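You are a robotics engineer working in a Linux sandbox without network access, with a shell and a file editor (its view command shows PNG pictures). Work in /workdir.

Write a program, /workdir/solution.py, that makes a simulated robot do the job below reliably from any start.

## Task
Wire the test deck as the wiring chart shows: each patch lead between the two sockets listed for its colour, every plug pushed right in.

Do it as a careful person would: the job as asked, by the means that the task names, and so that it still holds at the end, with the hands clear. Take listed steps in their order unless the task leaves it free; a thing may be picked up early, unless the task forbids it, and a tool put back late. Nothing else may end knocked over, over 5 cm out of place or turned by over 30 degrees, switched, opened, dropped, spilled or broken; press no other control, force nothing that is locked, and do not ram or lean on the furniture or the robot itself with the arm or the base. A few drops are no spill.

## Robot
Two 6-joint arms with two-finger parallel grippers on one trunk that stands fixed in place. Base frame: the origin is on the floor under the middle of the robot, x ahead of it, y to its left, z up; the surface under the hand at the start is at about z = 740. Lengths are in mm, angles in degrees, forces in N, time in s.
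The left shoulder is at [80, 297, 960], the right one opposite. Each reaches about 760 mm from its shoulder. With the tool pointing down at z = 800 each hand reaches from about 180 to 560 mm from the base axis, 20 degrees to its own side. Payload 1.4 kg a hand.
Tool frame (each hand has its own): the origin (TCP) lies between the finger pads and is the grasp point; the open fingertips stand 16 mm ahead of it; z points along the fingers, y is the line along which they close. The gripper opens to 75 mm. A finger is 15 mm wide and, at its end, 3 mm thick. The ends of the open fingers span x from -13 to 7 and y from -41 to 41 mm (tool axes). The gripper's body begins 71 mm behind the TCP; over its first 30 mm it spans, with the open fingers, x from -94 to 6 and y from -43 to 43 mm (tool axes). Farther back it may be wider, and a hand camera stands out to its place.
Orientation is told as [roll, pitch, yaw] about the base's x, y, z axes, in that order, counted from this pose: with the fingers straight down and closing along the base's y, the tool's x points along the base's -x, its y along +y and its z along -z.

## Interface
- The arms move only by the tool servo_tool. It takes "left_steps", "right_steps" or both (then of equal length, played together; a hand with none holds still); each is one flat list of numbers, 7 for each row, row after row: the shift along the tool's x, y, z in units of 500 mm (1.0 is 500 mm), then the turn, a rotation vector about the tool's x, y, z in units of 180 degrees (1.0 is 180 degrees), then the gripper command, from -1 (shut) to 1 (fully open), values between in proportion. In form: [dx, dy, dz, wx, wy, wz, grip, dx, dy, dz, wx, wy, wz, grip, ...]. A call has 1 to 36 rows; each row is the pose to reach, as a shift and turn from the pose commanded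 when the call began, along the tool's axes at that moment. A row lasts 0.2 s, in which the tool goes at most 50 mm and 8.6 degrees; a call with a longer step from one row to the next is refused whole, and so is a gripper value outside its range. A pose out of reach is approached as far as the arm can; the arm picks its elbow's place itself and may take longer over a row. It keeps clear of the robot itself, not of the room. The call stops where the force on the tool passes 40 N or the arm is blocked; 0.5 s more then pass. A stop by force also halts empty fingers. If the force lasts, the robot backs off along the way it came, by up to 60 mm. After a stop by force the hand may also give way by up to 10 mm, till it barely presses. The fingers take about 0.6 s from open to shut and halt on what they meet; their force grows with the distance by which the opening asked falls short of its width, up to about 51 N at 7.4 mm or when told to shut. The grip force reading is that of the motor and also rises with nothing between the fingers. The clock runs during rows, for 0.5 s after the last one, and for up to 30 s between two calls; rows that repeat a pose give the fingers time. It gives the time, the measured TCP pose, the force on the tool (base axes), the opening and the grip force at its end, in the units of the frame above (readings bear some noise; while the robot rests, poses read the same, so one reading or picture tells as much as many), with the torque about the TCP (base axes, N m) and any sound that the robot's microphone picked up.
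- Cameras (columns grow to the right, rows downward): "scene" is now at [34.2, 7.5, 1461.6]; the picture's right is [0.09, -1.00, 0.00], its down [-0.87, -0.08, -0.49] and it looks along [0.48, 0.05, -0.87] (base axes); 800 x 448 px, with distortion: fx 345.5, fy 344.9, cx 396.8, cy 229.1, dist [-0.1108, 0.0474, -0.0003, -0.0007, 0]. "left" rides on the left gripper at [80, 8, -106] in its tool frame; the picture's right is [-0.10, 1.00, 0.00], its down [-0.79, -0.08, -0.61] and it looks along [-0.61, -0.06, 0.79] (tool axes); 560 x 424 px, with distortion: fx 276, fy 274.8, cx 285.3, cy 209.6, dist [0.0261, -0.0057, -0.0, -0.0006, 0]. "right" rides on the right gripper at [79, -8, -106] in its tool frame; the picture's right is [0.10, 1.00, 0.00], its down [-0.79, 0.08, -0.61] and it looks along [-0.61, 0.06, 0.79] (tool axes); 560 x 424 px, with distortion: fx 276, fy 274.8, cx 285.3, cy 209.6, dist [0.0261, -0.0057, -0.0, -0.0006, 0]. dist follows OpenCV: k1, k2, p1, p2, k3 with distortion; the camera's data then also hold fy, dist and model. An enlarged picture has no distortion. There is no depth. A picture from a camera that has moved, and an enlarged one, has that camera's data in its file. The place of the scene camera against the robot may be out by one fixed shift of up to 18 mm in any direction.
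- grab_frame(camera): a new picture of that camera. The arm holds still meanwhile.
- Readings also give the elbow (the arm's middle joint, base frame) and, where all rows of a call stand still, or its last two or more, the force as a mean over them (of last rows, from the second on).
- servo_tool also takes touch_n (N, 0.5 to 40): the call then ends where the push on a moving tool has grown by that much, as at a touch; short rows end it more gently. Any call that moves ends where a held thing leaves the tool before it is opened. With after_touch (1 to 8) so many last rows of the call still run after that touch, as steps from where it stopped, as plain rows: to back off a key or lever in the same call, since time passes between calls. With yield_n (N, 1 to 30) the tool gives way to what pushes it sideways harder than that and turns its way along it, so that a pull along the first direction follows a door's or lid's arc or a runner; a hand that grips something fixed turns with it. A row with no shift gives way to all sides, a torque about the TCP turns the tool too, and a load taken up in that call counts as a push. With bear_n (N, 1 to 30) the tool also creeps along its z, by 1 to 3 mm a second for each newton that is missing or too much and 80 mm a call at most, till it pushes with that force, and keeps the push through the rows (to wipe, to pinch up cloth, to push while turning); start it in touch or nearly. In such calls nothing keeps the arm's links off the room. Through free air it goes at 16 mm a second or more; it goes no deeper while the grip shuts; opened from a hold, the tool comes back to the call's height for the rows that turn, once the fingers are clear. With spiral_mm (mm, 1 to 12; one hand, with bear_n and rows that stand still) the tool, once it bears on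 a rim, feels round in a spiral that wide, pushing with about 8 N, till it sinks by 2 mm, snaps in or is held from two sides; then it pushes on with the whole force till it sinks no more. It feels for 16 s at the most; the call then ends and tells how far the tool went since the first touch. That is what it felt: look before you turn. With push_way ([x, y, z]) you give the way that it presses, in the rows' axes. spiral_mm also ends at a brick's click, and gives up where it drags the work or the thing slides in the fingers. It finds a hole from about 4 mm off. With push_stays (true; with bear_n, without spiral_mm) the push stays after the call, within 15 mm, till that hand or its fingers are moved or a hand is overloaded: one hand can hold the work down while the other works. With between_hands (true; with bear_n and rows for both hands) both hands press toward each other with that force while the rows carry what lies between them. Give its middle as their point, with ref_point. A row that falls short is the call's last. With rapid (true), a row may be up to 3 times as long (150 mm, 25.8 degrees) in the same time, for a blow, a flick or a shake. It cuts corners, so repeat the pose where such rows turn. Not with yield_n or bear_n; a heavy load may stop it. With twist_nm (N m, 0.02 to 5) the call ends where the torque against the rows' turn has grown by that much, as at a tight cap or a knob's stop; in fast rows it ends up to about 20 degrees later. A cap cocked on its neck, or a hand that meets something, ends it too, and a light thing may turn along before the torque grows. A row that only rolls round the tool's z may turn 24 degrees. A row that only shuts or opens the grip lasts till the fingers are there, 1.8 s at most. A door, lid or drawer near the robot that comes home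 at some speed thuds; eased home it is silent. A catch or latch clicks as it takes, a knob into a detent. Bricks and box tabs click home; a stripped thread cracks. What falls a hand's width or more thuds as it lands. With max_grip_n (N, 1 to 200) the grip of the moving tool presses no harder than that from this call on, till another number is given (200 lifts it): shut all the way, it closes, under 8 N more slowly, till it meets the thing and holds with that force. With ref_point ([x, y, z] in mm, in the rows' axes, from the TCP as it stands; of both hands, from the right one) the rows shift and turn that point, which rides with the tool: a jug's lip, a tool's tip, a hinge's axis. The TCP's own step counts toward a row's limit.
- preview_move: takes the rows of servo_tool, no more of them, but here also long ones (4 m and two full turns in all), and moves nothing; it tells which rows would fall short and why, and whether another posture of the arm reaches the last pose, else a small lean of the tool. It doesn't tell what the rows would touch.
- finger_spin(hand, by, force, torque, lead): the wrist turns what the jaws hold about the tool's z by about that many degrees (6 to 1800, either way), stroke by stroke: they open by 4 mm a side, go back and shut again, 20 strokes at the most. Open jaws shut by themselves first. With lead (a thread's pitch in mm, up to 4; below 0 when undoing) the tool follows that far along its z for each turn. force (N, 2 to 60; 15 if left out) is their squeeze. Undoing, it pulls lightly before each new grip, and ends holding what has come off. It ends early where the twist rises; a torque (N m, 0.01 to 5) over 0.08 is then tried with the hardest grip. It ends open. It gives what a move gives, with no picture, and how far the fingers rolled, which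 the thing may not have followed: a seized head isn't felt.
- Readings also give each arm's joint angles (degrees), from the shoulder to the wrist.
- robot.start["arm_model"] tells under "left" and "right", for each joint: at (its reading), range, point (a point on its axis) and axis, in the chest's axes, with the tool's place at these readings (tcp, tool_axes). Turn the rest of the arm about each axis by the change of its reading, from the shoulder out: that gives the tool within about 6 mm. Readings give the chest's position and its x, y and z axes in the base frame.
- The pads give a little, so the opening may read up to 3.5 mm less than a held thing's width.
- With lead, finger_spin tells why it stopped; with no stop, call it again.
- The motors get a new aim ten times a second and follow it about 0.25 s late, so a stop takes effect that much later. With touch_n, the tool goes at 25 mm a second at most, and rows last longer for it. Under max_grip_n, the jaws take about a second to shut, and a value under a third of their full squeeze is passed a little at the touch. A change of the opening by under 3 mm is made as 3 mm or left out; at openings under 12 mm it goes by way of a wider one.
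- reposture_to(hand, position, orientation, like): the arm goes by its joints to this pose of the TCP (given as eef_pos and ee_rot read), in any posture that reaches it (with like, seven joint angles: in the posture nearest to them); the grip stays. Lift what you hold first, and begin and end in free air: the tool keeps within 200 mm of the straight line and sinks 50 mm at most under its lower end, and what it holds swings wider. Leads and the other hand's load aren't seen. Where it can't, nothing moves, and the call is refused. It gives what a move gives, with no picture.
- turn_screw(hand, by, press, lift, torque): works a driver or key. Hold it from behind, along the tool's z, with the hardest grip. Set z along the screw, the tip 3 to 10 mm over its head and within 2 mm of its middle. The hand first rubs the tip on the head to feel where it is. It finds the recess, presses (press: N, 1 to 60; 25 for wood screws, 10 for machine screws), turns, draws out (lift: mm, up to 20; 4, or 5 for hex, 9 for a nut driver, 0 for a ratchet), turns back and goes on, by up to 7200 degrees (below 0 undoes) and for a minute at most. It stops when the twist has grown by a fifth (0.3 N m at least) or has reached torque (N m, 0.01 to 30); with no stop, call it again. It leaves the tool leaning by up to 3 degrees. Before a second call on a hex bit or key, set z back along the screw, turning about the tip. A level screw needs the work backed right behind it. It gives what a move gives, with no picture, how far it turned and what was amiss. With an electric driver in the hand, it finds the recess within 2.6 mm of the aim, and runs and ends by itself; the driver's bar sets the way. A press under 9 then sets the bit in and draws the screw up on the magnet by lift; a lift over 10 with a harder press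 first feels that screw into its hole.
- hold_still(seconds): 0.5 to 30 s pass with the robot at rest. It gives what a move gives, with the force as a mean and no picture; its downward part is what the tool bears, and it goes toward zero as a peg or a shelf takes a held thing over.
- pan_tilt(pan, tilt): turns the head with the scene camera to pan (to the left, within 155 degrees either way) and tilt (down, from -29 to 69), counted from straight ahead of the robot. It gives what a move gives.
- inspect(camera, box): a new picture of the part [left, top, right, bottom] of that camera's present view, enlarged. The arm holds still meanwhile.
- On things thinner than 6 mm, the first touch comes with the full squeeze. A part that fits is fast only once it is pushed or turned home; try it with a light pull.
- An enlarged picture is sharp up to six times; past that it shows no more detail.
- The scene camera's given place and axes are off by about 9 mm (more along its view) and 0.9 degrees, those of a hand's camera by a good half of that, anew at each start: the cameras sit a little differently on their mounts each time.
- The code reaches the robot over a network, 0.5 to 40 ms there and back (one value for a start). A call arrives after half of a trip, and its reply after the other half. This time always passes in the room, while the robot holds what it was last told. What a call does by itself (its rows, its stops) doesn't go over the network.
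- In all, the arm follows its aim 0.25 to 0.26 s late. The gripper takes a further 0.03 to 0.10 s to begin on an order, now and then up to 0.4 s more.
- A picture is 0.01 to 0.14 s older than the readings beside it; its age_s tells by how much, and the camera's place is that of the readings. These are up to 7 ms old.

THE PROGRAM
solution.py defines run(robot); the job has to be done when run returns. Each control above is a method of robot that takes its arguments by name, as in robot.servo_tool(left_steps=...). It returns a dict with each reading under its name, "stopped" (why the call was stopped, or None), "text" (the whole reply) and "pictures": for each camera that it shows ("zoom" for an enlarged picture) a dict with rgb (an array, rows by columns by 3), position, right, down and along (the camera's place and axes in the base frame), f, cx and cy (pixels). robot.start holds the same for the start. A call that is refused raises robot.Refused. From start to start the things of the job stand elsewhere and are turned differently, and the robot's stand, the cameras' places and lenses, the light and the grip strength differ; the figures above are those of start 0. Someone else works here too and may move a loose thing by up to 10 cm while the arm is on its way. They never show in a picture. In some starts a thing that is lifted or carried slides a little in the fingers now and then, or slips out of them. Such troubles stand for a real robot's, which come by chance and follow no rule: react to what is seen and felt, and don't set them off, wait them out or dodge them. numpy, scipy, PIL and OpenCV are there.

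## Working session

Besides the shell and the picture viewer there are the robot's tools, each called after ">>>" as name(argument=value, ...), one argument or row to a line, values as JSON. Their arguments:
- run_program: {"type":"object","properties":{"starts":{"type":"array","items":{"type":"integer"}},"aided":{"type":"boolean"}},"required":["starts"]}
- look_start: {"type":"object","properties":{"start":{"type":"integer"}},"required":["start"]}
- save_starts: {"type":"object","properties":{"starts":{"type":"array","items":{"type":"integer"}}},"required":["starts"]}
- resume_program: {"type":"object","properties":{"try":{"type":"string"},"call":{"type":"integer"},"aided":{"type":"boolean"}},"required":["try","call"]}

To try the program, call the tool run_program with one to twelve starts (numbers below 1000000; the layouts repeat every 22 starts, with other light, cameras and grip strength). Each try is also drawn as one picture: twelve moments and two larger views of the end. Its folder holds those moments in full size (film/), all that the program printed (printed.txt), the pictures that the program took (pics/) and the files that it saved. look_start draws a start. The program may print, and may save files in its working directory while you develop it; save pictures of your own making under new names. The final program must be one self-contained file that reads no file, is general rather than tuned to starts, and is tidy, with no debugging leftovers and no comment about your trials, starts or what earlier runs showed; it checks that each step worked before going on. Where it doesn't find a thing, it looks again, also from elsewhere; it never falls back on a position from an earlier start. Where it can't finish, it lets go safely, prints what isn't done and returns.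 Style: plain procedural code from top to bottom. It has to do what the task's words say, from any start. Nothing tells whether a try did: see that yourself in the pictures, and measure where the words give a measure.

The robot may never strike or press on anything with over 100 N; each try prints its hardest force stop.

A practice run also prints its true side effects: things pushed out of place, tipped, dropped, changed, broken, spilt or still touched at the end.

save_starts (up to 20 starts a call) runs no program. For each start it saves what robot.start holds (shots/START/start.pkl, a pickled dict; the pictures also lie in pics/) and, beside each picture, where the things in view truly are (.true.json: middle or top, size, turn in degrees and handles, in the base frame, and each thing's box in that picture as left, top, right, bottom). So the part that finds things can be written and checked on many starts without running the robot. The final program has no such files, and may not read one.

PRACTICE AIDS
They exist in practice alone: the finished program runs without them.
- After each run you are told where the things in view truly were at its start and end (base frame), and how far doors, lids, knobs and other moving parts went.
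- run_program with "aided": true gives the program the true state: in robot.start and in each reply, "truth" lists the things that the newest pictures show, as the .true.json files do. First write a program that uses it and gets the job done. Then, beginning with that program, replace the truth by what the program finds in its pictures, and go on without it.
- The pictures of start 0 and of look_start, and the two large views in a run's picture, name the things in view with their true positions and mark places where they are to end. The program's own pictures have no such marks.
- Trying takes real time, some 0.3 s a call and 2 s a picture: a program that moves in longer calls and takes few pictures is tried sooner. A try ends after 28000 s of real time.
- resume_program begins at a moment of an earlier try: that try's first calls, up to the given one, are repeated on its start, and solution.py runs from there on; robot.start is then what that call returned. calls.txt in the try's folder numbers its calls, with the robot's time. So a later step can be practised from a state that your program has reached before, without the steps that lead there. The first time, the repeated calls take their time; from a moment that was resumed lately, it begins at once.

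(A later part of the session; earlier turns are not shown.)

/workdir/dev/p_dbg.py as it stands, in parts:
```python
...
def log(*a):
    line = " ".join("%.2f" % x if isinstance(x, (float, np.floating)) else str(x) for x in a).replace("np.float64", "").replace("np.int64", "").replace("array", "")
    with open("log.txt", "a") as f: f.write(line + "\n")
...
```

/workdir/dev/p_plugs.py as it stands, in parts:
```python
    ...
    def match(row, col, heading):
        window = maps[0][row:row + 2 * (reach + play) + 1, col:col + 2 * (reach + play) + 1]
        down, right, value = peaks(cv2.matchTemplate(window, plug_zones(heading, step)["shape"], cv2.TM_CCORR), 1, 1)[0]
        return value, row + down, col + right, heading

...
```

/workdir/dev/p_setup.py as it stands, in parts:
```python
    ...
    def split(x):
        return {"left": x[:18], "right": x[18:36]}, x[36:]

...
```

```bash
cd /workdir; cat > dev/sm.py <<'EOF'
import sys,re,glob
num=lambda l:[float(x) for x in re.findall(r'-?\d+\.?\d*',l)]
# one line per step
args=[a for a in sys.argv[1:] if not a.startswith('-')]; only='-b' in sys.argv
for d in sorted(sum([glob.glob(f'runs/{a}*') for a in args],[])):
    out=[];cur='';head='';n_ok=0
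    for l in open(f'{d}/log.txt'):
        if l.startswith('calls'): head=' '.join(l.split()[4:]).replace('772. ]','')
        elif re.match(r'[a-z]+ \d+ t=',l):
            if cur: out.append(cur)
            w=l.split(); n=num(l.split('cost')[-1])
            cur=f'{w[0][:3]}{w[1]} {w[3]} '+('UNPLUG' if 'UNPLUG' in l else f'{w[4][0]}{w[5]}{"b" if w[6]=="True" else ""}{"" if w[7]=="True" else "X"} ({n[1]:.0f},{n[2]:.0f},w{n[3]:.0f})')
        elif l.startswith('   side'): n=num(l); cur+=f' |{n[1]:.0f},{n[2]:.0f},{n[3]:.0f}'+(f'q{n[4]*100:.0f}' if n[4]<.38 else '')
        elif l.startswith('   pin'): cur+=' p%.1f'%num(l)[0]
        elif l.startswith('   regrip'): cur+=' RG'
        elif l.startswith('   aim'): cur+=' >'
        elif l.startswith('   feel'): cur+='f'
        elif l.startswith('   push') and not l.startswith('   push 2 '): cur+='!' if 'snap' in l else '.'
        elif l.startswith('SETBACK'): cur+=' SB'+' '.join(l.split()[2:])[:48]
        elif l.startswith('END'): head+=' '+' '.join(l.split()[2:])
    out.append(cur)
    keep=[c for c in out if not only or 'SB' in c or 'UNPLUG' in c or c.count('>')>1 or c.count('|')>2 or 'RG' in c]
    print('==',d[5:],head,f'steps {len(out)}'); print('\n'.join(keep))
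EOF
python3 dev/sm.py 022
```

```text
== 022_start34 [438.1 61.9  -0.44 417 959.32 missing [1, 2, 3, 5, 6, 9, 10, 11, 12, 13, 14, 15] steps 11
pur4 #55 l24X (184,322,w166)
pur4 #73 l0 (-149,23,w78) |3,0,88 p2.9 |-3,2,7 >..!
pur7 #120 r0 (-141,-20,w160) |5,7,77 p2.6 RG |-4,6,11 >..!
blu8 #170 l0X (-1,361,w216)
blu8 #190 r0 (-141,-176,w304) |2,2,86 p2.7 |-4,4,14 >ffffffff >.!
blu16 #259 r12 (-124,-98,w242) |1,7,103 p2.9 |-4,9,12 >ffffffff >ffffffff >!
ora12 #342 r12X (152,-254,w194)
ora12 #359 r0X (-125,-106,w268) SB#361 its plug wasn't where it had been seen
ora12 #370 r-12X (-125,-106,w268) SB#372 its plug wasn't where it had been seen
ora12 #381 r12X (-125,-106,w268) SB#383 its plug wasn't where it had been seen
ora12 #392 r24X (-125,-106,w268) SB#394 its plug wasn't where it had been seen SB#403 no plug of it was found where a hand can ta SB#411 no plug of it was found where a hand can ta
== 022_start35 [431.9 -38.5  -0.84 663 1845.82 missing [1, 2, 3, 4, 7, 8, 9, 10, 11, 12, 13, 16] steps 10
blu8 #55 l0X (-72,352,w166) SB#73 no plug of it was found where a hand can tak SB#81 no plug of it was found where a hand can tak SB#89 no plug of it was found where a hand can tak SB#97 no plug of it was found where a hand can tak SB#105 no plug of it was found where a hand can ta SB#113 no plug of it was found where a hand can ta
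gre6 #119 r12 (131,-356,w178) |-0,7,103 p2.6 RG |-4,4,11 >fff.!
gre15 #176 l0bX (-127,-73,w190)
gre15 #193 r12 (-132,-54,w224) |7,4,91 p2.9 RG |-5,7,10 p2.6 RG |-2,1,11 >ffffffff >.!
yel5 #276 r0 (-132,-260,w194) SB#283 a move was stopped
yel5 #292 r0 (-118,-309,w194) |3,5,92 p2.6 |-2,6,12 >ffffffff >.!
yel5 #373 UNPLUG RG |1,2,12 >ffffffff >ffffffff >ffffff.!
yel5 #467 UNPLUG RG |1,1,13 >ffffffff >.!
yel5 #535 UNPLUG RG |1,1,10 >ffffffff >ffffffff >.!
yel14 #608 r12 (-117,-25,w124) |7,1,82 p2.9 RG |2,1,10 >.!
== 022_start36 [429.5 34.  -0.20 550 1454.24 missing [1, 2, 3, 5, 6, 9, 10, 11, 14, 15] steps 8
pur4 #55 l12 (140,350,w186) |1,6,102 p2.7 |-4,7,10 >ffffffff >ffffffff >. >fff!
pur7 #160 r0 (-140,-38,w170) |9,2,73 p2.9 RG |-1,5,10 >ffffffff >ffffffff >ffffffff >!
blu8 #267 l0X (-105,334,w192)
blu8 #285 r0 (-126,-110,w298) |2,4,89 p2.7 |-4,6,12 >f.!
blu16 #335 r12 (-132,-86,w236) |1,5,102 p2.9 |-5,9,13 p2.6 RG |-5,3,9 p2.6 |-4,3,12 >.!
ora12 #408 r12 (116,-263,w184) |-2,5,103 p2.6 |-1,8,10 >.!
ora12 #460 UNPLUG RG |-1,-0,12 >.!
ora13 #498 l0 (-148,195,w122) |4,-1,83 p2.9 RG |-3,2,10 >!
== 022_start37 [366.9 -27.6  0.71 856 2330.05 missing [1, 2, 3, 5, 6, 7, 8, 9, 10, 11, 14, 15, 16] steps 14
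pur4 #51 l12 (209,337,w152) SB#58 something is in the left hand's way
pur4 #78 l12 (209,337,w152) SB#84 something is in the left hand's way
pur4 #104 l24X (236,382,w152)
pur4 #121 l0 (-138,-8,w108) |1,4,82 p2.9 |-3,4,11 >.!
pur4 #172 UNPLUG RG |2,-0,12 >fffff.!
pur4 #215 UNPLUG RG |-1,-0,12 >.!
pur4 #252 UNPLUG RG |-1,0,13 >ffffffff >ffffffff >..! SB#325 no plug of it was found where a hand can ta SB#344 no plug of it was found where a hand can ta SB#363 no plug of it was found where a hand can ta SB#382 no plug of it was found where a hand can ta SB#401 no plug of it was found where a hand can ta SB#420 no plug of it was found where a hand can ta SB#439 no plug of it was found where a hand can ta
ora12 #445 r0 (90,-263,w190) |3,0,91 p3.2 |-2,1,13 >ffffffff >!
ora12 #516 UNPLUG RG |-1,2,14 >ffffffff >ffffffff >ffffffff >ffffffff SB#606 its plug didn't go home in socket 12
ora12 #619 r0 (-112,-102,w274) |2,3,90 p2.9 |-2,4,12 >!
ora12 #668 UNPLUG RG |-0,1,13 >!
ora12 #705 UNPLUG RG |0,1,12 >!
ora13 #741 r0 (-155,-110,w264) SB#745 the right hand was held up
ora13 #754 r-12 (-155,-110,w264) |2,5,91 p3.2 |-4,6,14 >ffffffff >ffffffff >ffffffff >!
== 022_start38 [372.9 -86.8  -0.41 771 1930.46 missing [1, 2, 3, 4, 5, 6, 7, 8, 9, 10, 11, 12, 13, 14, 15, 16] steps 14
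pur4 #51 l0X (135,347,w210)
pur4 #72 r12 (-115,-0,w336) SB#78 something is in the right hand's way
pur4 #87 r12 (-115,-0,w336) SB#93 something is in the right hand's way
pur4 #102 l0X (-111,-43,w70)
pur4 #122 r-12 (-132,-36,w100) |3,2,87 p2.6 |-4,4,10 p2.6 |-4,4,11 p2.6 |-4,4,12 >ffffffff >ffffffff >ffffffff >ffffffff SB#254 its plug didn't go home in socket 4
pur4 #267 r12 (-140,32,w288) SB#269 its plug wasn't where it had been seen
pur4 #278 r12 (-140,32,w288) SB#280 its plug wasn't where it had been seen
blu8 #287 l0X (-30,340,w148)
blu8 #305 r0bX (-145,-32,w86)
blu8 #323 r0 (-144,-129,w88) SB#330 a move was stopped
blu8 #339 r-12 (-144,-129,w88) |4,4,66 p3.0 |-0,3,19 >ffffffff >ffffffff >ffffffff >ffffffff SB#437 its plug didn't go home in socket 8
blu8 #450 r0 (-134,-70,w98) |2,4,91 p2.6 |-4,6,10 >ffffffff >ffffffff >ffffffff >ffffffff SB#558 its plug didn't go home in socket 8 SB#571 no plug of it was found where a hand can ta SB#579 no plug of it was found where a hand can ta
ora12 #585 r12 (123,-247,w200) |0,6,103 p2.6 |-3,8,11 >f!
ora12 #635 UNPLUG RG |-0,1,13 >ffffffff >ffffffff >ffffffff >ffffffff SB#720 its plug didn't go home in socket 12 SB#733 no plug of it was found where a hand can ta SB#741 no plug of it was found where a hand can ta SB#749 no plug of it was found where a hand can ta SB#757 no plug of it was found where a hand can ta SB#765 no plug of it was found where a hand can ta
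== 022_start39 [439. 63.4  0.22 587 1549.84 missing [4, 5, 6, 7, 8, 12, 13, 14, 15, 16] steps 10
bla1 #55 l24X (209,282,w188)
bla1 #76 l0 (-128,116,w72) |3,2,89 p3.0 |-2,0,11 >.!
bla9 #123 l0 (-147,101,w182) |8,1,71 p3.0 RG |-7,6,10 p3.0 RG |-0,2,10 >ffffffff >. >ffffffff >...!
red2 #238 l0 (-145,201,w194) SB#250 a move was stopped
red2 #259 l0 (-147,195,w198) |3,-0,90 p2.5 |-6,2,12 p2.5 RG |-3,1,10 >.!
red11 #326 l0 (-142,72,w164) |-0,7,90 p2.5 |1,7,9 >.!
whi3 #371 r0X (-26,-369,w172)
whi3 #391 l12 (-123,-18,w96) |1,8,102 p3.0 RG |-5,3,14 p3.0 |-5,3,7 p3.0 |-5,3,9 SB#452 its plug couldn't be turned upright
whi3 #464 l12 (-127,-12,w224) |7,6,88 p2.5 RG |-5,6,12 p2.8 RG |1,2,9 >.!
whi10 #541 l12 (-135,48,w234) |1,5,102 p2.8 |-4,8,12 >!
```

```bash
cd /workdir; ls dev; wc -l dev/p_*.py; cat dev/p_work.py
```

```text
geo.py
ins.py
kin.py
left_full.png
left_raw.png
left_tips.png
lg.sh
lib0.py
m0.png
m1.png
m2.png
m22.png
m24.png
m3.png
mk.sh
mont.py
montage.py
o.png
p_arm.py
p_base.py
p_chart.py
p_dbg.py
p_deck.py
p_held.py
p_plugs.py
p_pnp.py
p_setup.py
p_work.py
p_work_020.bak
p_work_021.bak
pnp.pkl
pv.py
right_tips.png
scene.png
sm.py
t1.py
t10.py
t11.py
t12.py
t13.py
t14.py
t15.py
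t16.py
t17.py
t18.py
t2.py
t3.py
t4.py
t5.py
t6.py
t7.py
t8.py
t9.py
v.png
x1.py
x2.py
x3.py
x4.py
x5.py
x6.py
  177 dev/p_arm.py
  137 dev/p_base.py
   93 dev/p_chart.py
   68 dev/p_dbg.py
   76 dev/p_deck.py
   89 dev/p_held.py
   77 dev/p_plugs.py
   54 dev/p_pnp.py
  119 dev/p_setup.py
  458 dev/p_work.py
 1348 total


# ---------------------------------------------------------------- picking up and laying out

STRIP = DECK_FRONT - 50
PICK_OPENING = 24
GRIP_POINT = np.array([0.5, 0, 10])


def ready_pose(hand):
    return np.array([330, 390 * SIDE[hand], 980]), facing(0)


def clearance(position, axes):
    """How far the gripper keeps from the deck, with what stands on it, and from the chart."""
    points = position + GRIPPER @ axes.T
    x, y, z = in_deck(points).T
    box = np.max([DECK_FRONT - x, x - DECK_REAR, abs(y) - DECK_HALF, z], 0)
    fittings = np.max([-58 - x, x - 115, abs(y) - 170, z - 38], 0)
    return min(box.min(), fittings.min(), -behind_chart(points).max())


def grasp_pose(plug, lean, backward):
    axes = facing(plug.way + (0 if backward else 180), lean)
    return plug.at - axes @ (GRIP_POINT + [(0 if backward else 1.5) + max(lean - 12, 0) / 8, 0, abs(lean) / 12]), axes


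def grasp_cost(hand, plug, lean, backward):
    position, axes = grasp_pose(plug, lean, backward)
    spare = min(room(hand, position, axes), room(hand, position - 70 * axes[:, 2], axes))
    clear = clearance(position, axes)
    return max(8 - spare, 0) + 3 * max(10 - clear, 0) if min(spare, clear) > 2 else np.inf


def plan_pick(plugs, takers, limit):
    """The best way to take one of the plugs, or None. Directly means upright, with the pin toward the camera, by one of the takers."""
    plans = []
    for plug, hand, lean, backward in product(plugs, SIDE, (-12, 0, 12, 24, 36), (False, True)):
        direct = hand in takers and lean <= 12 and not backward
        failed = sum(2 + (hand == old.hand and lean == old.lean) for old in S.failed if length(plug.at - old.plug.at) < 15)
        cost = (grasp_cost(hand, plug, lean, backward) + 40 * (not direct) + 0.4 * abs(lean) + 10 * backward + 60 * plug.crowd
                + 0.2 * max(-SIDE[hand] * plug.at[1] - 20, 0) + 12 * failed)
        plans.append(SimpleNamespace(plug=plug, hand=hand, lean=lean, backward=backward, direct=direct, cost=cost))
    return min((plan for plan in plans if plan.cost < limit), key=lambda plan: plan.cost, default=None)


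def above(hand, point, heading=None):
    """A pose at the point, or as near to it as the hand gets, with the fingers as upright as they can be."""
    point = np.array(point, float)
    for _ in range(40):
        out = outward(hand, point)
        for lean in range(0, 51, 10):
            axes = turn("z", out) @ turn("y", -lean) @ facing(0 if heading is None else np.clip((heading - out + 180) % 360 - 180, -100, 100))
            if room(hand, point, axes) > 6:
                return point, axes
        point += 10 * np.sign(330 - length(point[:2] - [60, 300 * SIDE[hand]])) * turn("z", out)[:, 0]
    raise Setback(f"the {hand} hand can't get near {point.round()}")


def holds(hand):
    return S.opening[hand] == 0 and 9 < S.now[hand + "_opening"] < 12.5


def check_hold(hand):
    if not holds(hand):
        raise Setback("its plug slipped out")


def pick(plan, colour):
    """Takes the planned plug, looking at it twice on the way down."""
    hand, plug = plan.hand, plan.plug
    S.opening[hand] = 40
    position, axes = grasp_pose(plug, plan.lean, plan.backward)
    path = [above(hand, [*(position - 70 * axes[:, 2])[:2], 900], bearing(-axes[:, 0])), (position - 70 * axes[:, 2], axes)]
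    move({hand: path, OTHER[hand]: [ready_pose(OTHER[hand])]})
    for within, step, height in ((90, 1.0, 32), (55, 0.5, 16)):
        seen = plugs_on_table([look(hand)], hand, colour, *(plug.at[:2, None] + [-within, within]), step)
        seen = [p for p in seen if length(p.at - plug.at) < within / 3 and np.cos(np.radians(p.way - plug.way)) > 0.8]
        if not seen:
            raise Setback("its plug wasn't where it had been seen")
        plug = seen[0]
        position, axes = grasp_pose(plug, plan.lean, plan.backward)
        S.opening[hand] = PICK_OPENING if height < 20 else 40
        move({hand: [(position - height * axes[:, 2], axes)]}, 20)
    settle(hand, position - 16 * axes[:, 2], axes, 2)
    move({hand: [(position - UP, axes)]}, 10)
    log("   down", axes.T @ (pose(hand)[0] - position))  #DBG
    set_grip(hand, 0, max_grip_n=200)
    log("   grip", S.now[hand + "_opening"], S.now[hand + "_gripper_force"])  #DBG
    if not holds(hand):
        raise Setback("the fingers didn't close on its plug")
    move({hand: [(position + 40 * UP, axes)]}, 20)


def lay_out(hand, across, way):
    """Lifts the held plug till the other one hangs free, and lays that one in front of the deck with its pin this way."""
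    (start, axes), own = pose(hand), SIDE[hand]
    heading = bearing(S.deck_axes[:, 0]) - 90 * own
    x, y, z = in_deck(start)
    path = [above(hand, [*start[:2], 900], bearing(-axes[:, 0]))] * bool(start[2] < 880) + [above(hand, [*start[:2], 1090], heading * (abs(y) < DECK_HALF))]
    if abs(y) > DECK_HALF and x > DECK_FRONT:
        path.append(above(hand, on_deck([STRIP, np.sign(y) * (DECK_HALF + 100), 1090 - DECK_Z])))
    for ahead, z in ((-35, 1090), (-20, 1020), (60, 920)):
        path.append(above(hand, on_deck([STRIP - 8, across + 40 * own, z - DECK_Z] - ahead * turn("z", way)[:, 0]), heading))
    move({hand: path}, 25)
    check_hold(hand)


def put_down(hand, backward, taker, across, leeway, height=8):
    """Lays the held plug in front of the deck, where and as the taker can best take it, and lifts the hand clear."""
    def cost(plug):
        off = abs(in_deck(plug.at)[1] - across)
        return min(grasp_cost(hand, plug, 0, backward), 500) + min(grasp_cost(taker, plug, 0, False), 200) + 0.1 * off + 5 * max(off - leeway, 0)

    plug = min((SimpleNamespace(at=on_deck([STRIP, place, TABLE_Z + BODY_RADIUS - DECK_Z]), way=way)
                for place in range(-140, 141, 20) for way in range(75, 286, 15)), key=cost)
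    position, axes = grasp_pose(plug, 0, backward)
    move({hand: [above(hand, [*position[:2], 900], bearing(-axes[:, 0])), (position + 50 * UP, axes), (position + height * UP, axes)]}, 25)
    set_grip(hand, PICK_OPENING)
    move({hand: [(position + 60 * UP, axes), above(hand, [*position[:2], 900], bearing(-axes[:, 0]))]}, 30)


# ---------------------------------------------------------------- turning the plug upright

USUAL_HOLD = np.array([0, 0, 2, 12, 0])


def meeting_pose(holder, across):
    """A nearly level pose in front of the deck, at which the other hand gets all around the held plug."""
    side = SIDE[holder]
    out = np.clip(side * across, -60, 180)
    return np.array([340, out * side, 920]), facing((8 + out / 10) * side, out / 20 - 12, -62 * side)


def helper_axes(holder, axes, slant, roll, skew):
    """The other hand's axes: it comes from the side of a held plug of this slant, and skew turns it toward the pin's tip."""
    side = SIDE[holder]
    return axes @ turn("y", slant) @ turn("z", roll * side) @ np.array([[0, side, 0], [0, 0, side], [1, 0, 0]]) @ turn("y", -skew)


def show_plug(holder):
    """Takes the other hand's camera to the held plug's side and gives what it sees."""
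    position, axes = pose(holder)
    own = helper_axes(holder, axes, -30, 20, -20)
    move({OTHER[holder]: [(position + axes @ PIVOT - own @ [10, 0, 80], own)]})
    return see_from_side(holder)


def turn_by_pin(holder, plug, shift):
    """The other hand takes the pin and turns the plug in the holder's loosened grip, till it points nearly along the fingers."""
    helper, (position, axes), (front, way) = OTHER[holder], pose(holder), plug_axes(plug)
    slant = min(plug[3], 98)
    own = helper_axes(holder, axes, slant, 0, 42)
    other = position + axes @ (front + 4 * way - shift) - own @ [-10, 0, 10]
    move({helper: [(other - 50 * own[:, 2], own)]})
    try:
        move({helper: [(other, own)]}, 15)
        settle(helper, other, own, 2)
        set_grip(helper, 0, max_grip_n=200)
        log("   pin", S.now[helper + "_opening"], own.T @ (pose(helper)[0] - other))  #DBG
        held_snap(holder, "pin")  #DBG
        if S.now[helper + "_opening"] < 1.2:
            return
        off = turn("y", plug[3]) @ (plug - USUAL_HOLD)[:3]
        if abs(off[0]) > 5 or abs(off[2]) > 4:
            set_grip(holder, 20)
            move({holder: [(position + axes @ off, axes)]}, 10)
            settle(holder, position + axes @ off, axes, 1.5)
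            set_grip(holder, 0, max_grip_n=200)
            log("   regrip", off, S.now[holder + "_opening"])  #DBG
            off = np.zeros(3)
        set_grip(holder, 0, max_grip_n=S.light)
        (position, axes), (other, own) = pose(holder), pose(helper)
        centre = position + axes @ (PIVOT + [0, 0, off[2]] - shift)
        turns = [spin(angle * axes[:, 1]) for angle in np.linspace(0, USUAL_HOLD[3] - 3 - slant, 10)[1:]]
        move({helper: [(centre + by @ (other - centre), by @ own) for by in turns]}, 15)
        log("   turned", S.now[helper + "_opening"], S.now[holder + "_opening"], S.now[holder + "_gripper_force"], S.now[helper + "_contact_force"], spin_between(pose(helper)[1], turns[-1] @ own))  #DBG
        held_snap(holder, "turned")  #DBG
    finally:
        set_grip(holder, 0, max_grip_n=200)
        set_grip(helper, PICK_OPENING)
        other, own = pose(helper)
        move({helper: [(other - 50 * own[:, 2], own)]}, 25)


def turn_upright(holder, across):
    """Turns the held plug so that its pin points nearly along the fingers; gives how it is then held."""
    helper = OTHER[holder]
    move({holder: [meeting_pose(holder, across)]}, 30)
    check_hold(holder)
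    S.opening[helper] = PICK_OPENING
    try:
        for attempt in range(4):
            plug, shift = show_plug(holder)
            if (abs(plug - USUAL_HOLD) < [4.5, 1, 7, 14, 1]).all() and plug[2] > -2:
                return plug
            if attempt == 3:
                raise Setback("its plug couldn't be turned upright")
            turn_by_pin(holder, plug, shift)
            check_hold(holder)
    finally:
        move({helper: [ready_pose(helper)]})


# ---------------------------------------------------------------- plugging in

def pin_tip(plug):
    front, way = plug_axes(plug)
    return front + PIN_LENGTH * way


def socket_pose(plug, heading, top, gap):
    """The tool's pose that has the held plug upright with its pin's tip this far over the socket's top."""
    axes = facing(heading, plug[3])
    axes = spin(np.degrees(np.cross(axes @ plug_axes(plug)[1], -UP))) @ axes
    return top + gap * UP - axes @ pin_tip(plug), axes


def socket_heading(hand, plug, socket, wish=None):
    """The hand's heading at a socket, as near to the wish as is comfortable, and how far its joints then stay from their limits."""
    top, options = on_deck(SOCKETS[socket]), []
    wish = outward(hand, top) / 2 if wish is None else wish
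    for heading in range(-100, 101, 10):
        spare = min(room(hand, *socket_pose(plug, heading, top, gap)) for gap in (-PIN_LENGTH, 60))
        options.append((min(spare, 18) - 0.08 * abs(heading - wish), heading, spare))
    return max(options)[1:]


def socket_seen(hand, socket):
    """Where the socket's top lies by the hand's camera, in the terms of the arm's own readings."""
    guess = look(hand)
    seen = register(guess, S.deck_print, MARKS, (12, 5, 3), (8, 3))
    if seen is None:
        raise Setback("the hand's camera couldn't make out the deck")
    top = guess["at"] + guess["axes"] @ seen["axes"].T @ (on_deck(SOCKETS[socket]) - seen["at"])
    log("   socket", seen["matched"], top - on_deck(SOCKETS[socket]), spin_between(guess["axes"], seen["axes"]))  #DBG
    dump("deck_%04d_%s" % (S.robot.n, S.colour), {**seen, "rgb": cv2.imencode(".jpg", seen["rgb"], [1, 97])[1], "socket": socket, "deck": (S.deck_origin, S.deck_axes)})  #DBG
    return top


def tip_offset(hand, plug, top):
    position, axes = pose(hand)
    return position + axes @ pin_tip(plug) - top


def find_hole(hand, plug, heading, top):
    """Lowers the pin into the socket, and slides it about on the rim if it lands there; tells whether it sank in."""
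    settle(hand, *socket_pose(plug, heading, top, 4))
    log("   aim", tip_offset(hand, plug, top) @ turn("z", heading), heading)  #DBG
    for gap in (1.5, -2, -6):
        move({hand: [socket_pose(plug, heading, top, gap)]}, 5)
        log("   in", gap, tip_offset(hand, plug, top) @ turn("z", heading), S.now[hand + "_contact_force"])  #DBG
    for radius, angle in zip((0, 1.5, 1.5, 1.5, 2, 2, 2, 2), range(60, 1000, 110)):
        depth = tip_offset(hand, plug, top)[2]
        if depth < -3:
            break
        move({hand: [socket_pose(plug, heading, top + radius * turn("z", heading + angle)[:, 0], depth - 0.7)]}, 5)
        log("   feel", tip_offset(hand, plug, top) @ turn("z", heading), S.now[hand + "_contact_force"])  #DBG
    offset = tip_offset(hand, plug, top)
    return offset[2] < -3 and length(offset[:2]) < 5


def push_home(hand, plug, top):
    """Pushes the pin in, with small twists and giving way to the side so that it doesn't bind; tells whether it snapped home."""
    way, given = plug_axes(plug)[1], np.zeros(3)

    def bear(force, shift, twist):
        shares = np.minimum(np.arange(1, 12) / 5, 1)
        play({hand: [(share * shift, share * twist * way) for share in shares]}, bear_n=force, push_way=way.tolist())
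        log("   push", force, tip_offset(hand, plug, top), S.now[hand + "_contact_force"], S.now.get("heard"))  #DBG
        return "snap" in S.now.get("heard", "")

    snapped = bear(14, given, 0)
    for force, twist in ((23, 0), (30, 0), (30, 10), (30, -20), (30, 10)):
        offset, felt = tip_offset(hand, plug, top), pose(hand)[1].T @ S.now[hand + "_contact_force"]
        if snapped or offset[2] > -6 or length(offset[:2]) > 8:
            break
        aside = felt - way * (felt @ way)
        snapped, given = bear(force, aside, twist), given + aside
    held_snap(hand, "in")  #DBG
    bear(2, -given, 0)
    return snapped


def sweep(hand, plug, heading, top):
    """Circles the socket with the pin to push aside any cord that lies across it."""
    circle = [top + min(angle / 25, 14) * turn("z", angle)[:, 0] for angle in range(0, 751, 30)]
    move({hand: [socket_pose(plug, heading, point, 1.5) for point in circle] + [socket_pose(plug, heading, top, 5)]}, 10)


def leaving(hand, position, axes):
    """The open hand's way from a seated plug, clear of its cord."""
    return [(position + 25 * UP, axes), (position + 70 * UP + 30 * axes[:, 0], axes),
            above(hand, position + 170 * UP + 50 * axes[:, 0], bearing(-axes[:, 0]))]


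def insert(hand, plug, socket, wish, height):
    """Puts the held plug into the socket, coming in at this height."""
    heading, top = socket_heading(hand, plug, socket, wish)[0], on_deck(SOCKETS[socket])
    move({hand: [socket_pose(plug, heading, top, height)]}, 25)
    for attempt in range(4):
        move({hand: [socket_pose(plug, heading, top, 22)]}, 20)
        check_hold(hand)
        top, plug = socket_seen(hand, socket), see_from_behind(hand, plug)
        move({hand: [socket_pose(plug, heading, top, 7)]}, 15)
        if attempt > 1:
            sweep(hand, plug, heading, top)
        if find_hole(hand, plug, heading, top) and push_home(hand, plug, top):
            break
        pull_out(hand, plug, top)
    else:
        move({hand: [socket_pose(plug, heading, top, 60)]}, 15)
        raise Setback(f"its plug didn't go home in socket {socket + 1}")
    S.seated.add(socket)
    set_grip(hand, PICK_OPENING)
    log("   open", tip_offset(hand, plug, top), S.now[hand + "_contact_force"])  #DBG
    move({hand: leaving(hand, *pose(hand))}, 30)


def pull_out(hand, plug, top):
    """Draws the held plug's pin out of its socket with the least force that does it."""
    way = [-float(x) for x in plug_axes(plug)[1]]
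    for force in (8, 14, 20, 25, 30, 30):
        if tip_offset(hand, plug, top)[2] > -7:
            return
        stay(hand, 7, bear_n=force, push_way=way)
        log("   pull", force, tip_offset(hand, plug, top), S.now[hand + "_contact_force"], S.now.get("heard"))  #DBG
    stay(hand, 12, bear_n=2, push_way=way)
    set_grip(hand, PICK_OPENING)
    raise Setback("its plug is stuck")


def unplug(hand, socket):
    """Takes a seated plug out again."""
    heading = socket_heading(hand, USUAL_HOLD, socket)[0]
    S.opening[hand] = PICK_OPENING + 6
    move({hand: leaving(hand, *socket_pose(USUAL_HOLD, heading, on_deck(SOCKETS[socket]), -PIN_LENGTH - 10))[:0:-1]}, 30)
    top = socket_seen(hand, socket)
    position, axes = socket_pose(USUAL_HOLD, heading, top, -PIN_LENGTH)
    move({hand: [(position + 12 * UP + 25 * axes[:, 0], axes), (position + 2 * UP, axes)]}, 15)
    settle(hand, position, axes, 1.5)
    set_grip(hand, 0, max_grip_n=200)
    log("   regrip", tip_offset(hand, USUAL_HOLD, top), S.now[hand + "_opening"])  #DBG
    if not holds(hand):
        set_grip(hand, PICK_OPENING)
        raise Setback("the fingers didn't close on its seated plug")
    pull_out(hand, USUAL_HOLD, top)
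    S.seated.discard(socket)


# ---------------------------------------------------------------- the job

TABLE_RANGE = (170, 760), (-560, 660)


def loose_plugs(colour):
    """The lead's plugs that lie on the table: sought in front of the deck first, then everywhere."""
    move({hand: [ready_pose(hand)] for hand in SIDE})
    front = on_deck([[x, y, TABLE_Z - DECK_Z] for x in (-250, 0) for y in (-330, 330)])
    views = scene_views(front, 2, 1)
    overview("f_%04d_%s" % (S.robot.n, colour))  #DBG
    plugs = plugs_on_table(views, "scene", colour, *np.percentile(front[:, :2], (0, 100), 0).T)
    if not plugs:
        move({hand: [rest_pose(hand)] for hand in SIDE})
        plugs = plugs_on_table(table_views(), "scene", colour, *TABLE_RANGE)
        move({hand: [ready_pose(hand)] for hand in SIDE})
    return plugs[:2]


def hands_for(socket):
    """The hands that reach a socket well, the nearer one first."""
    across = on_deck(SOCKETS[socket])[1]
    near = "left" if across > 0 else "right"
    return [near] + [OTHER[near]] * bool(abs(across) < 70 and socket_heading(OTHER[near], USUAL_HOLD, socket)[1] > 9)


def next_step(colour, tries):
    """Takes a plug of the lead and plugs it in, or brings it within better reach.

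    The rear socket comes first, so that the cord draws the second plug out straight in front of the deck.
    Where that one can't be taken, the first is pulled out again to lay the lead out anew.
    """
    first, second = sorted(S.wiring[colour], key=lambda n: (n not in S.seated, -SOCKETS[n][0], abs(SOCKETS[n][1])))
    socket, anchor = second if first in S.seated else first, on_deck(SOCKETS[first])
    plugs = S.plugs.pop(colour, None) or loose_plugs(colour)
    if socket == first:
        plan = plan_pick(plugs, hands_for(socket), 150)
    else:
        plan = plan_pick([plug for plug in plugs if length(plug.at - anchor) < 300], hands_for(socket), 75)
    if plan:
        log(colour, socket + 1, "t=%d" % S.now["time_s"], "#%d" % S.robot.n, plan.hand, plan.lean, plan.backward, plan.direct, "cost", plan.cost, in_deck(plan.plug.at)[:2], plan.plug.way)  #DBG
        S.failed.append(plan)
        pick(plan, colour)
        S.failed.pop()
    elif socket == second:
        socket, plan = first, SimpleNamespace(hand=hands_for(first)[0], direct=True)
        log(colour, socket + 1, "t=%d" % S.now["time_s"], "#%d" % S.robot.n, "UNPLUG")  #DBG
        unplug(plan.hand, socket)
    else:
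        raise Setback("no plug of it was found where a hand can take it")
    hand, (row, across, _) = plan.hand, SOCKETS[first]
    taker = hand if hand in hands_for(socket) else OTHER[hand]
    if socket == second and plan.direct:
        insert(hand, turn_upright(hand, anchor[1]), socket, None, 90)
    elif socket == second:
        put_down(hand, plan.backward, taker, across, 140 if row < 0 else 30)
    elif plan.direct:
        aside = SIDE[hand] * ((-40 if row > 0 else 170) + 25 * (tries % 3 - 1) * (tries > 1))
        across, way = np.clip(across + aside, -105 - 100 * (row < 0), 105 + 100 * (row < 0)), bearing([STRIP - row, aside])
        lay_out(hand, np.clip(across, -105, 105), way)
        plug = turn_upright(hand, anchor[1])
        if S.relay or row < 0:  #DBG
            lay_out(hand, across, way)
        insert(hand, plug, socket, way, 60)
    else:
        if hand != taker:
            across = in_deck(np.array([S.deck_origin[0] + STRIP, 0, DECK_Z]))[1]
        lay_out(hand, np.clip(across + (60 if hand == taker else 20) * SIDE[taker], -105, 105), 90 * SIDE[taker])
        put_down(hand, plan.backward, taker, across - 50 * SIDE[taker], 200)


def let_go(colour):
    """After a setback: lays down what a hand still holds, and takes both hands up and aside."""
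    def rise(hand, z):
        position, axes = pose(hand)
        if position[2] < z - 30:
            move({hand: [(position + 30 * UP, axes), above(hand, [*position[:2], z], bearing(-axes[:, 0]))]}, 25)

    row, across, _ = SOCKETS[min(S.wiring[colour], key=lambda n: n not in S.seated)]
    for hand in sorted(SIDE, key=S.opening.get, reverse=True):
        with suppress(Setback):
            if S.opening[hand] == 0 and S.now[hand + "_opening"] > 2:
                rise(hand, 900)
                put_down(hand, False, hand, across, 30 if row > 0 and S.seated & set(S.wiring[colour]) else 140, 30)
        with suppress(Setback):
            set_grip(hand, PICK_OPENING)
            rise(hand, 970)
        with suppress(Setback):
            move({hand: [ready_pose(hand)]})


def wire(colour):
    for tries in range(7):
        if S.seated >= set(S.wiring[colour]):
            return
        S.colour = colour  #DBG
        S.light, S.relay = (4, 10)[len(S.seated) // 2 % 2], int(S.deck_origin[1]) % 2  #DBG
        save_state("st_%s_%d" % (colour, S.robot.n))  #DBG
        try:
            next_step(colour, tries)
        except Setback as setback:
            log("SETBACK", colour, "#%d" % S.robot.n, setback)  #DBG
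            let_go(colour)


def lead_order():
    """The leads from the rear to the front and from the sides inward, so that few cords come to lie over free sockets."""
    return sorted(S.wiring, key=lambda colour: (-SOCKETS[list(S.wiring[colour]), 0].sum(), -abs(SOCKETS[list(S.wiring[colour]), 1].sum())))
```

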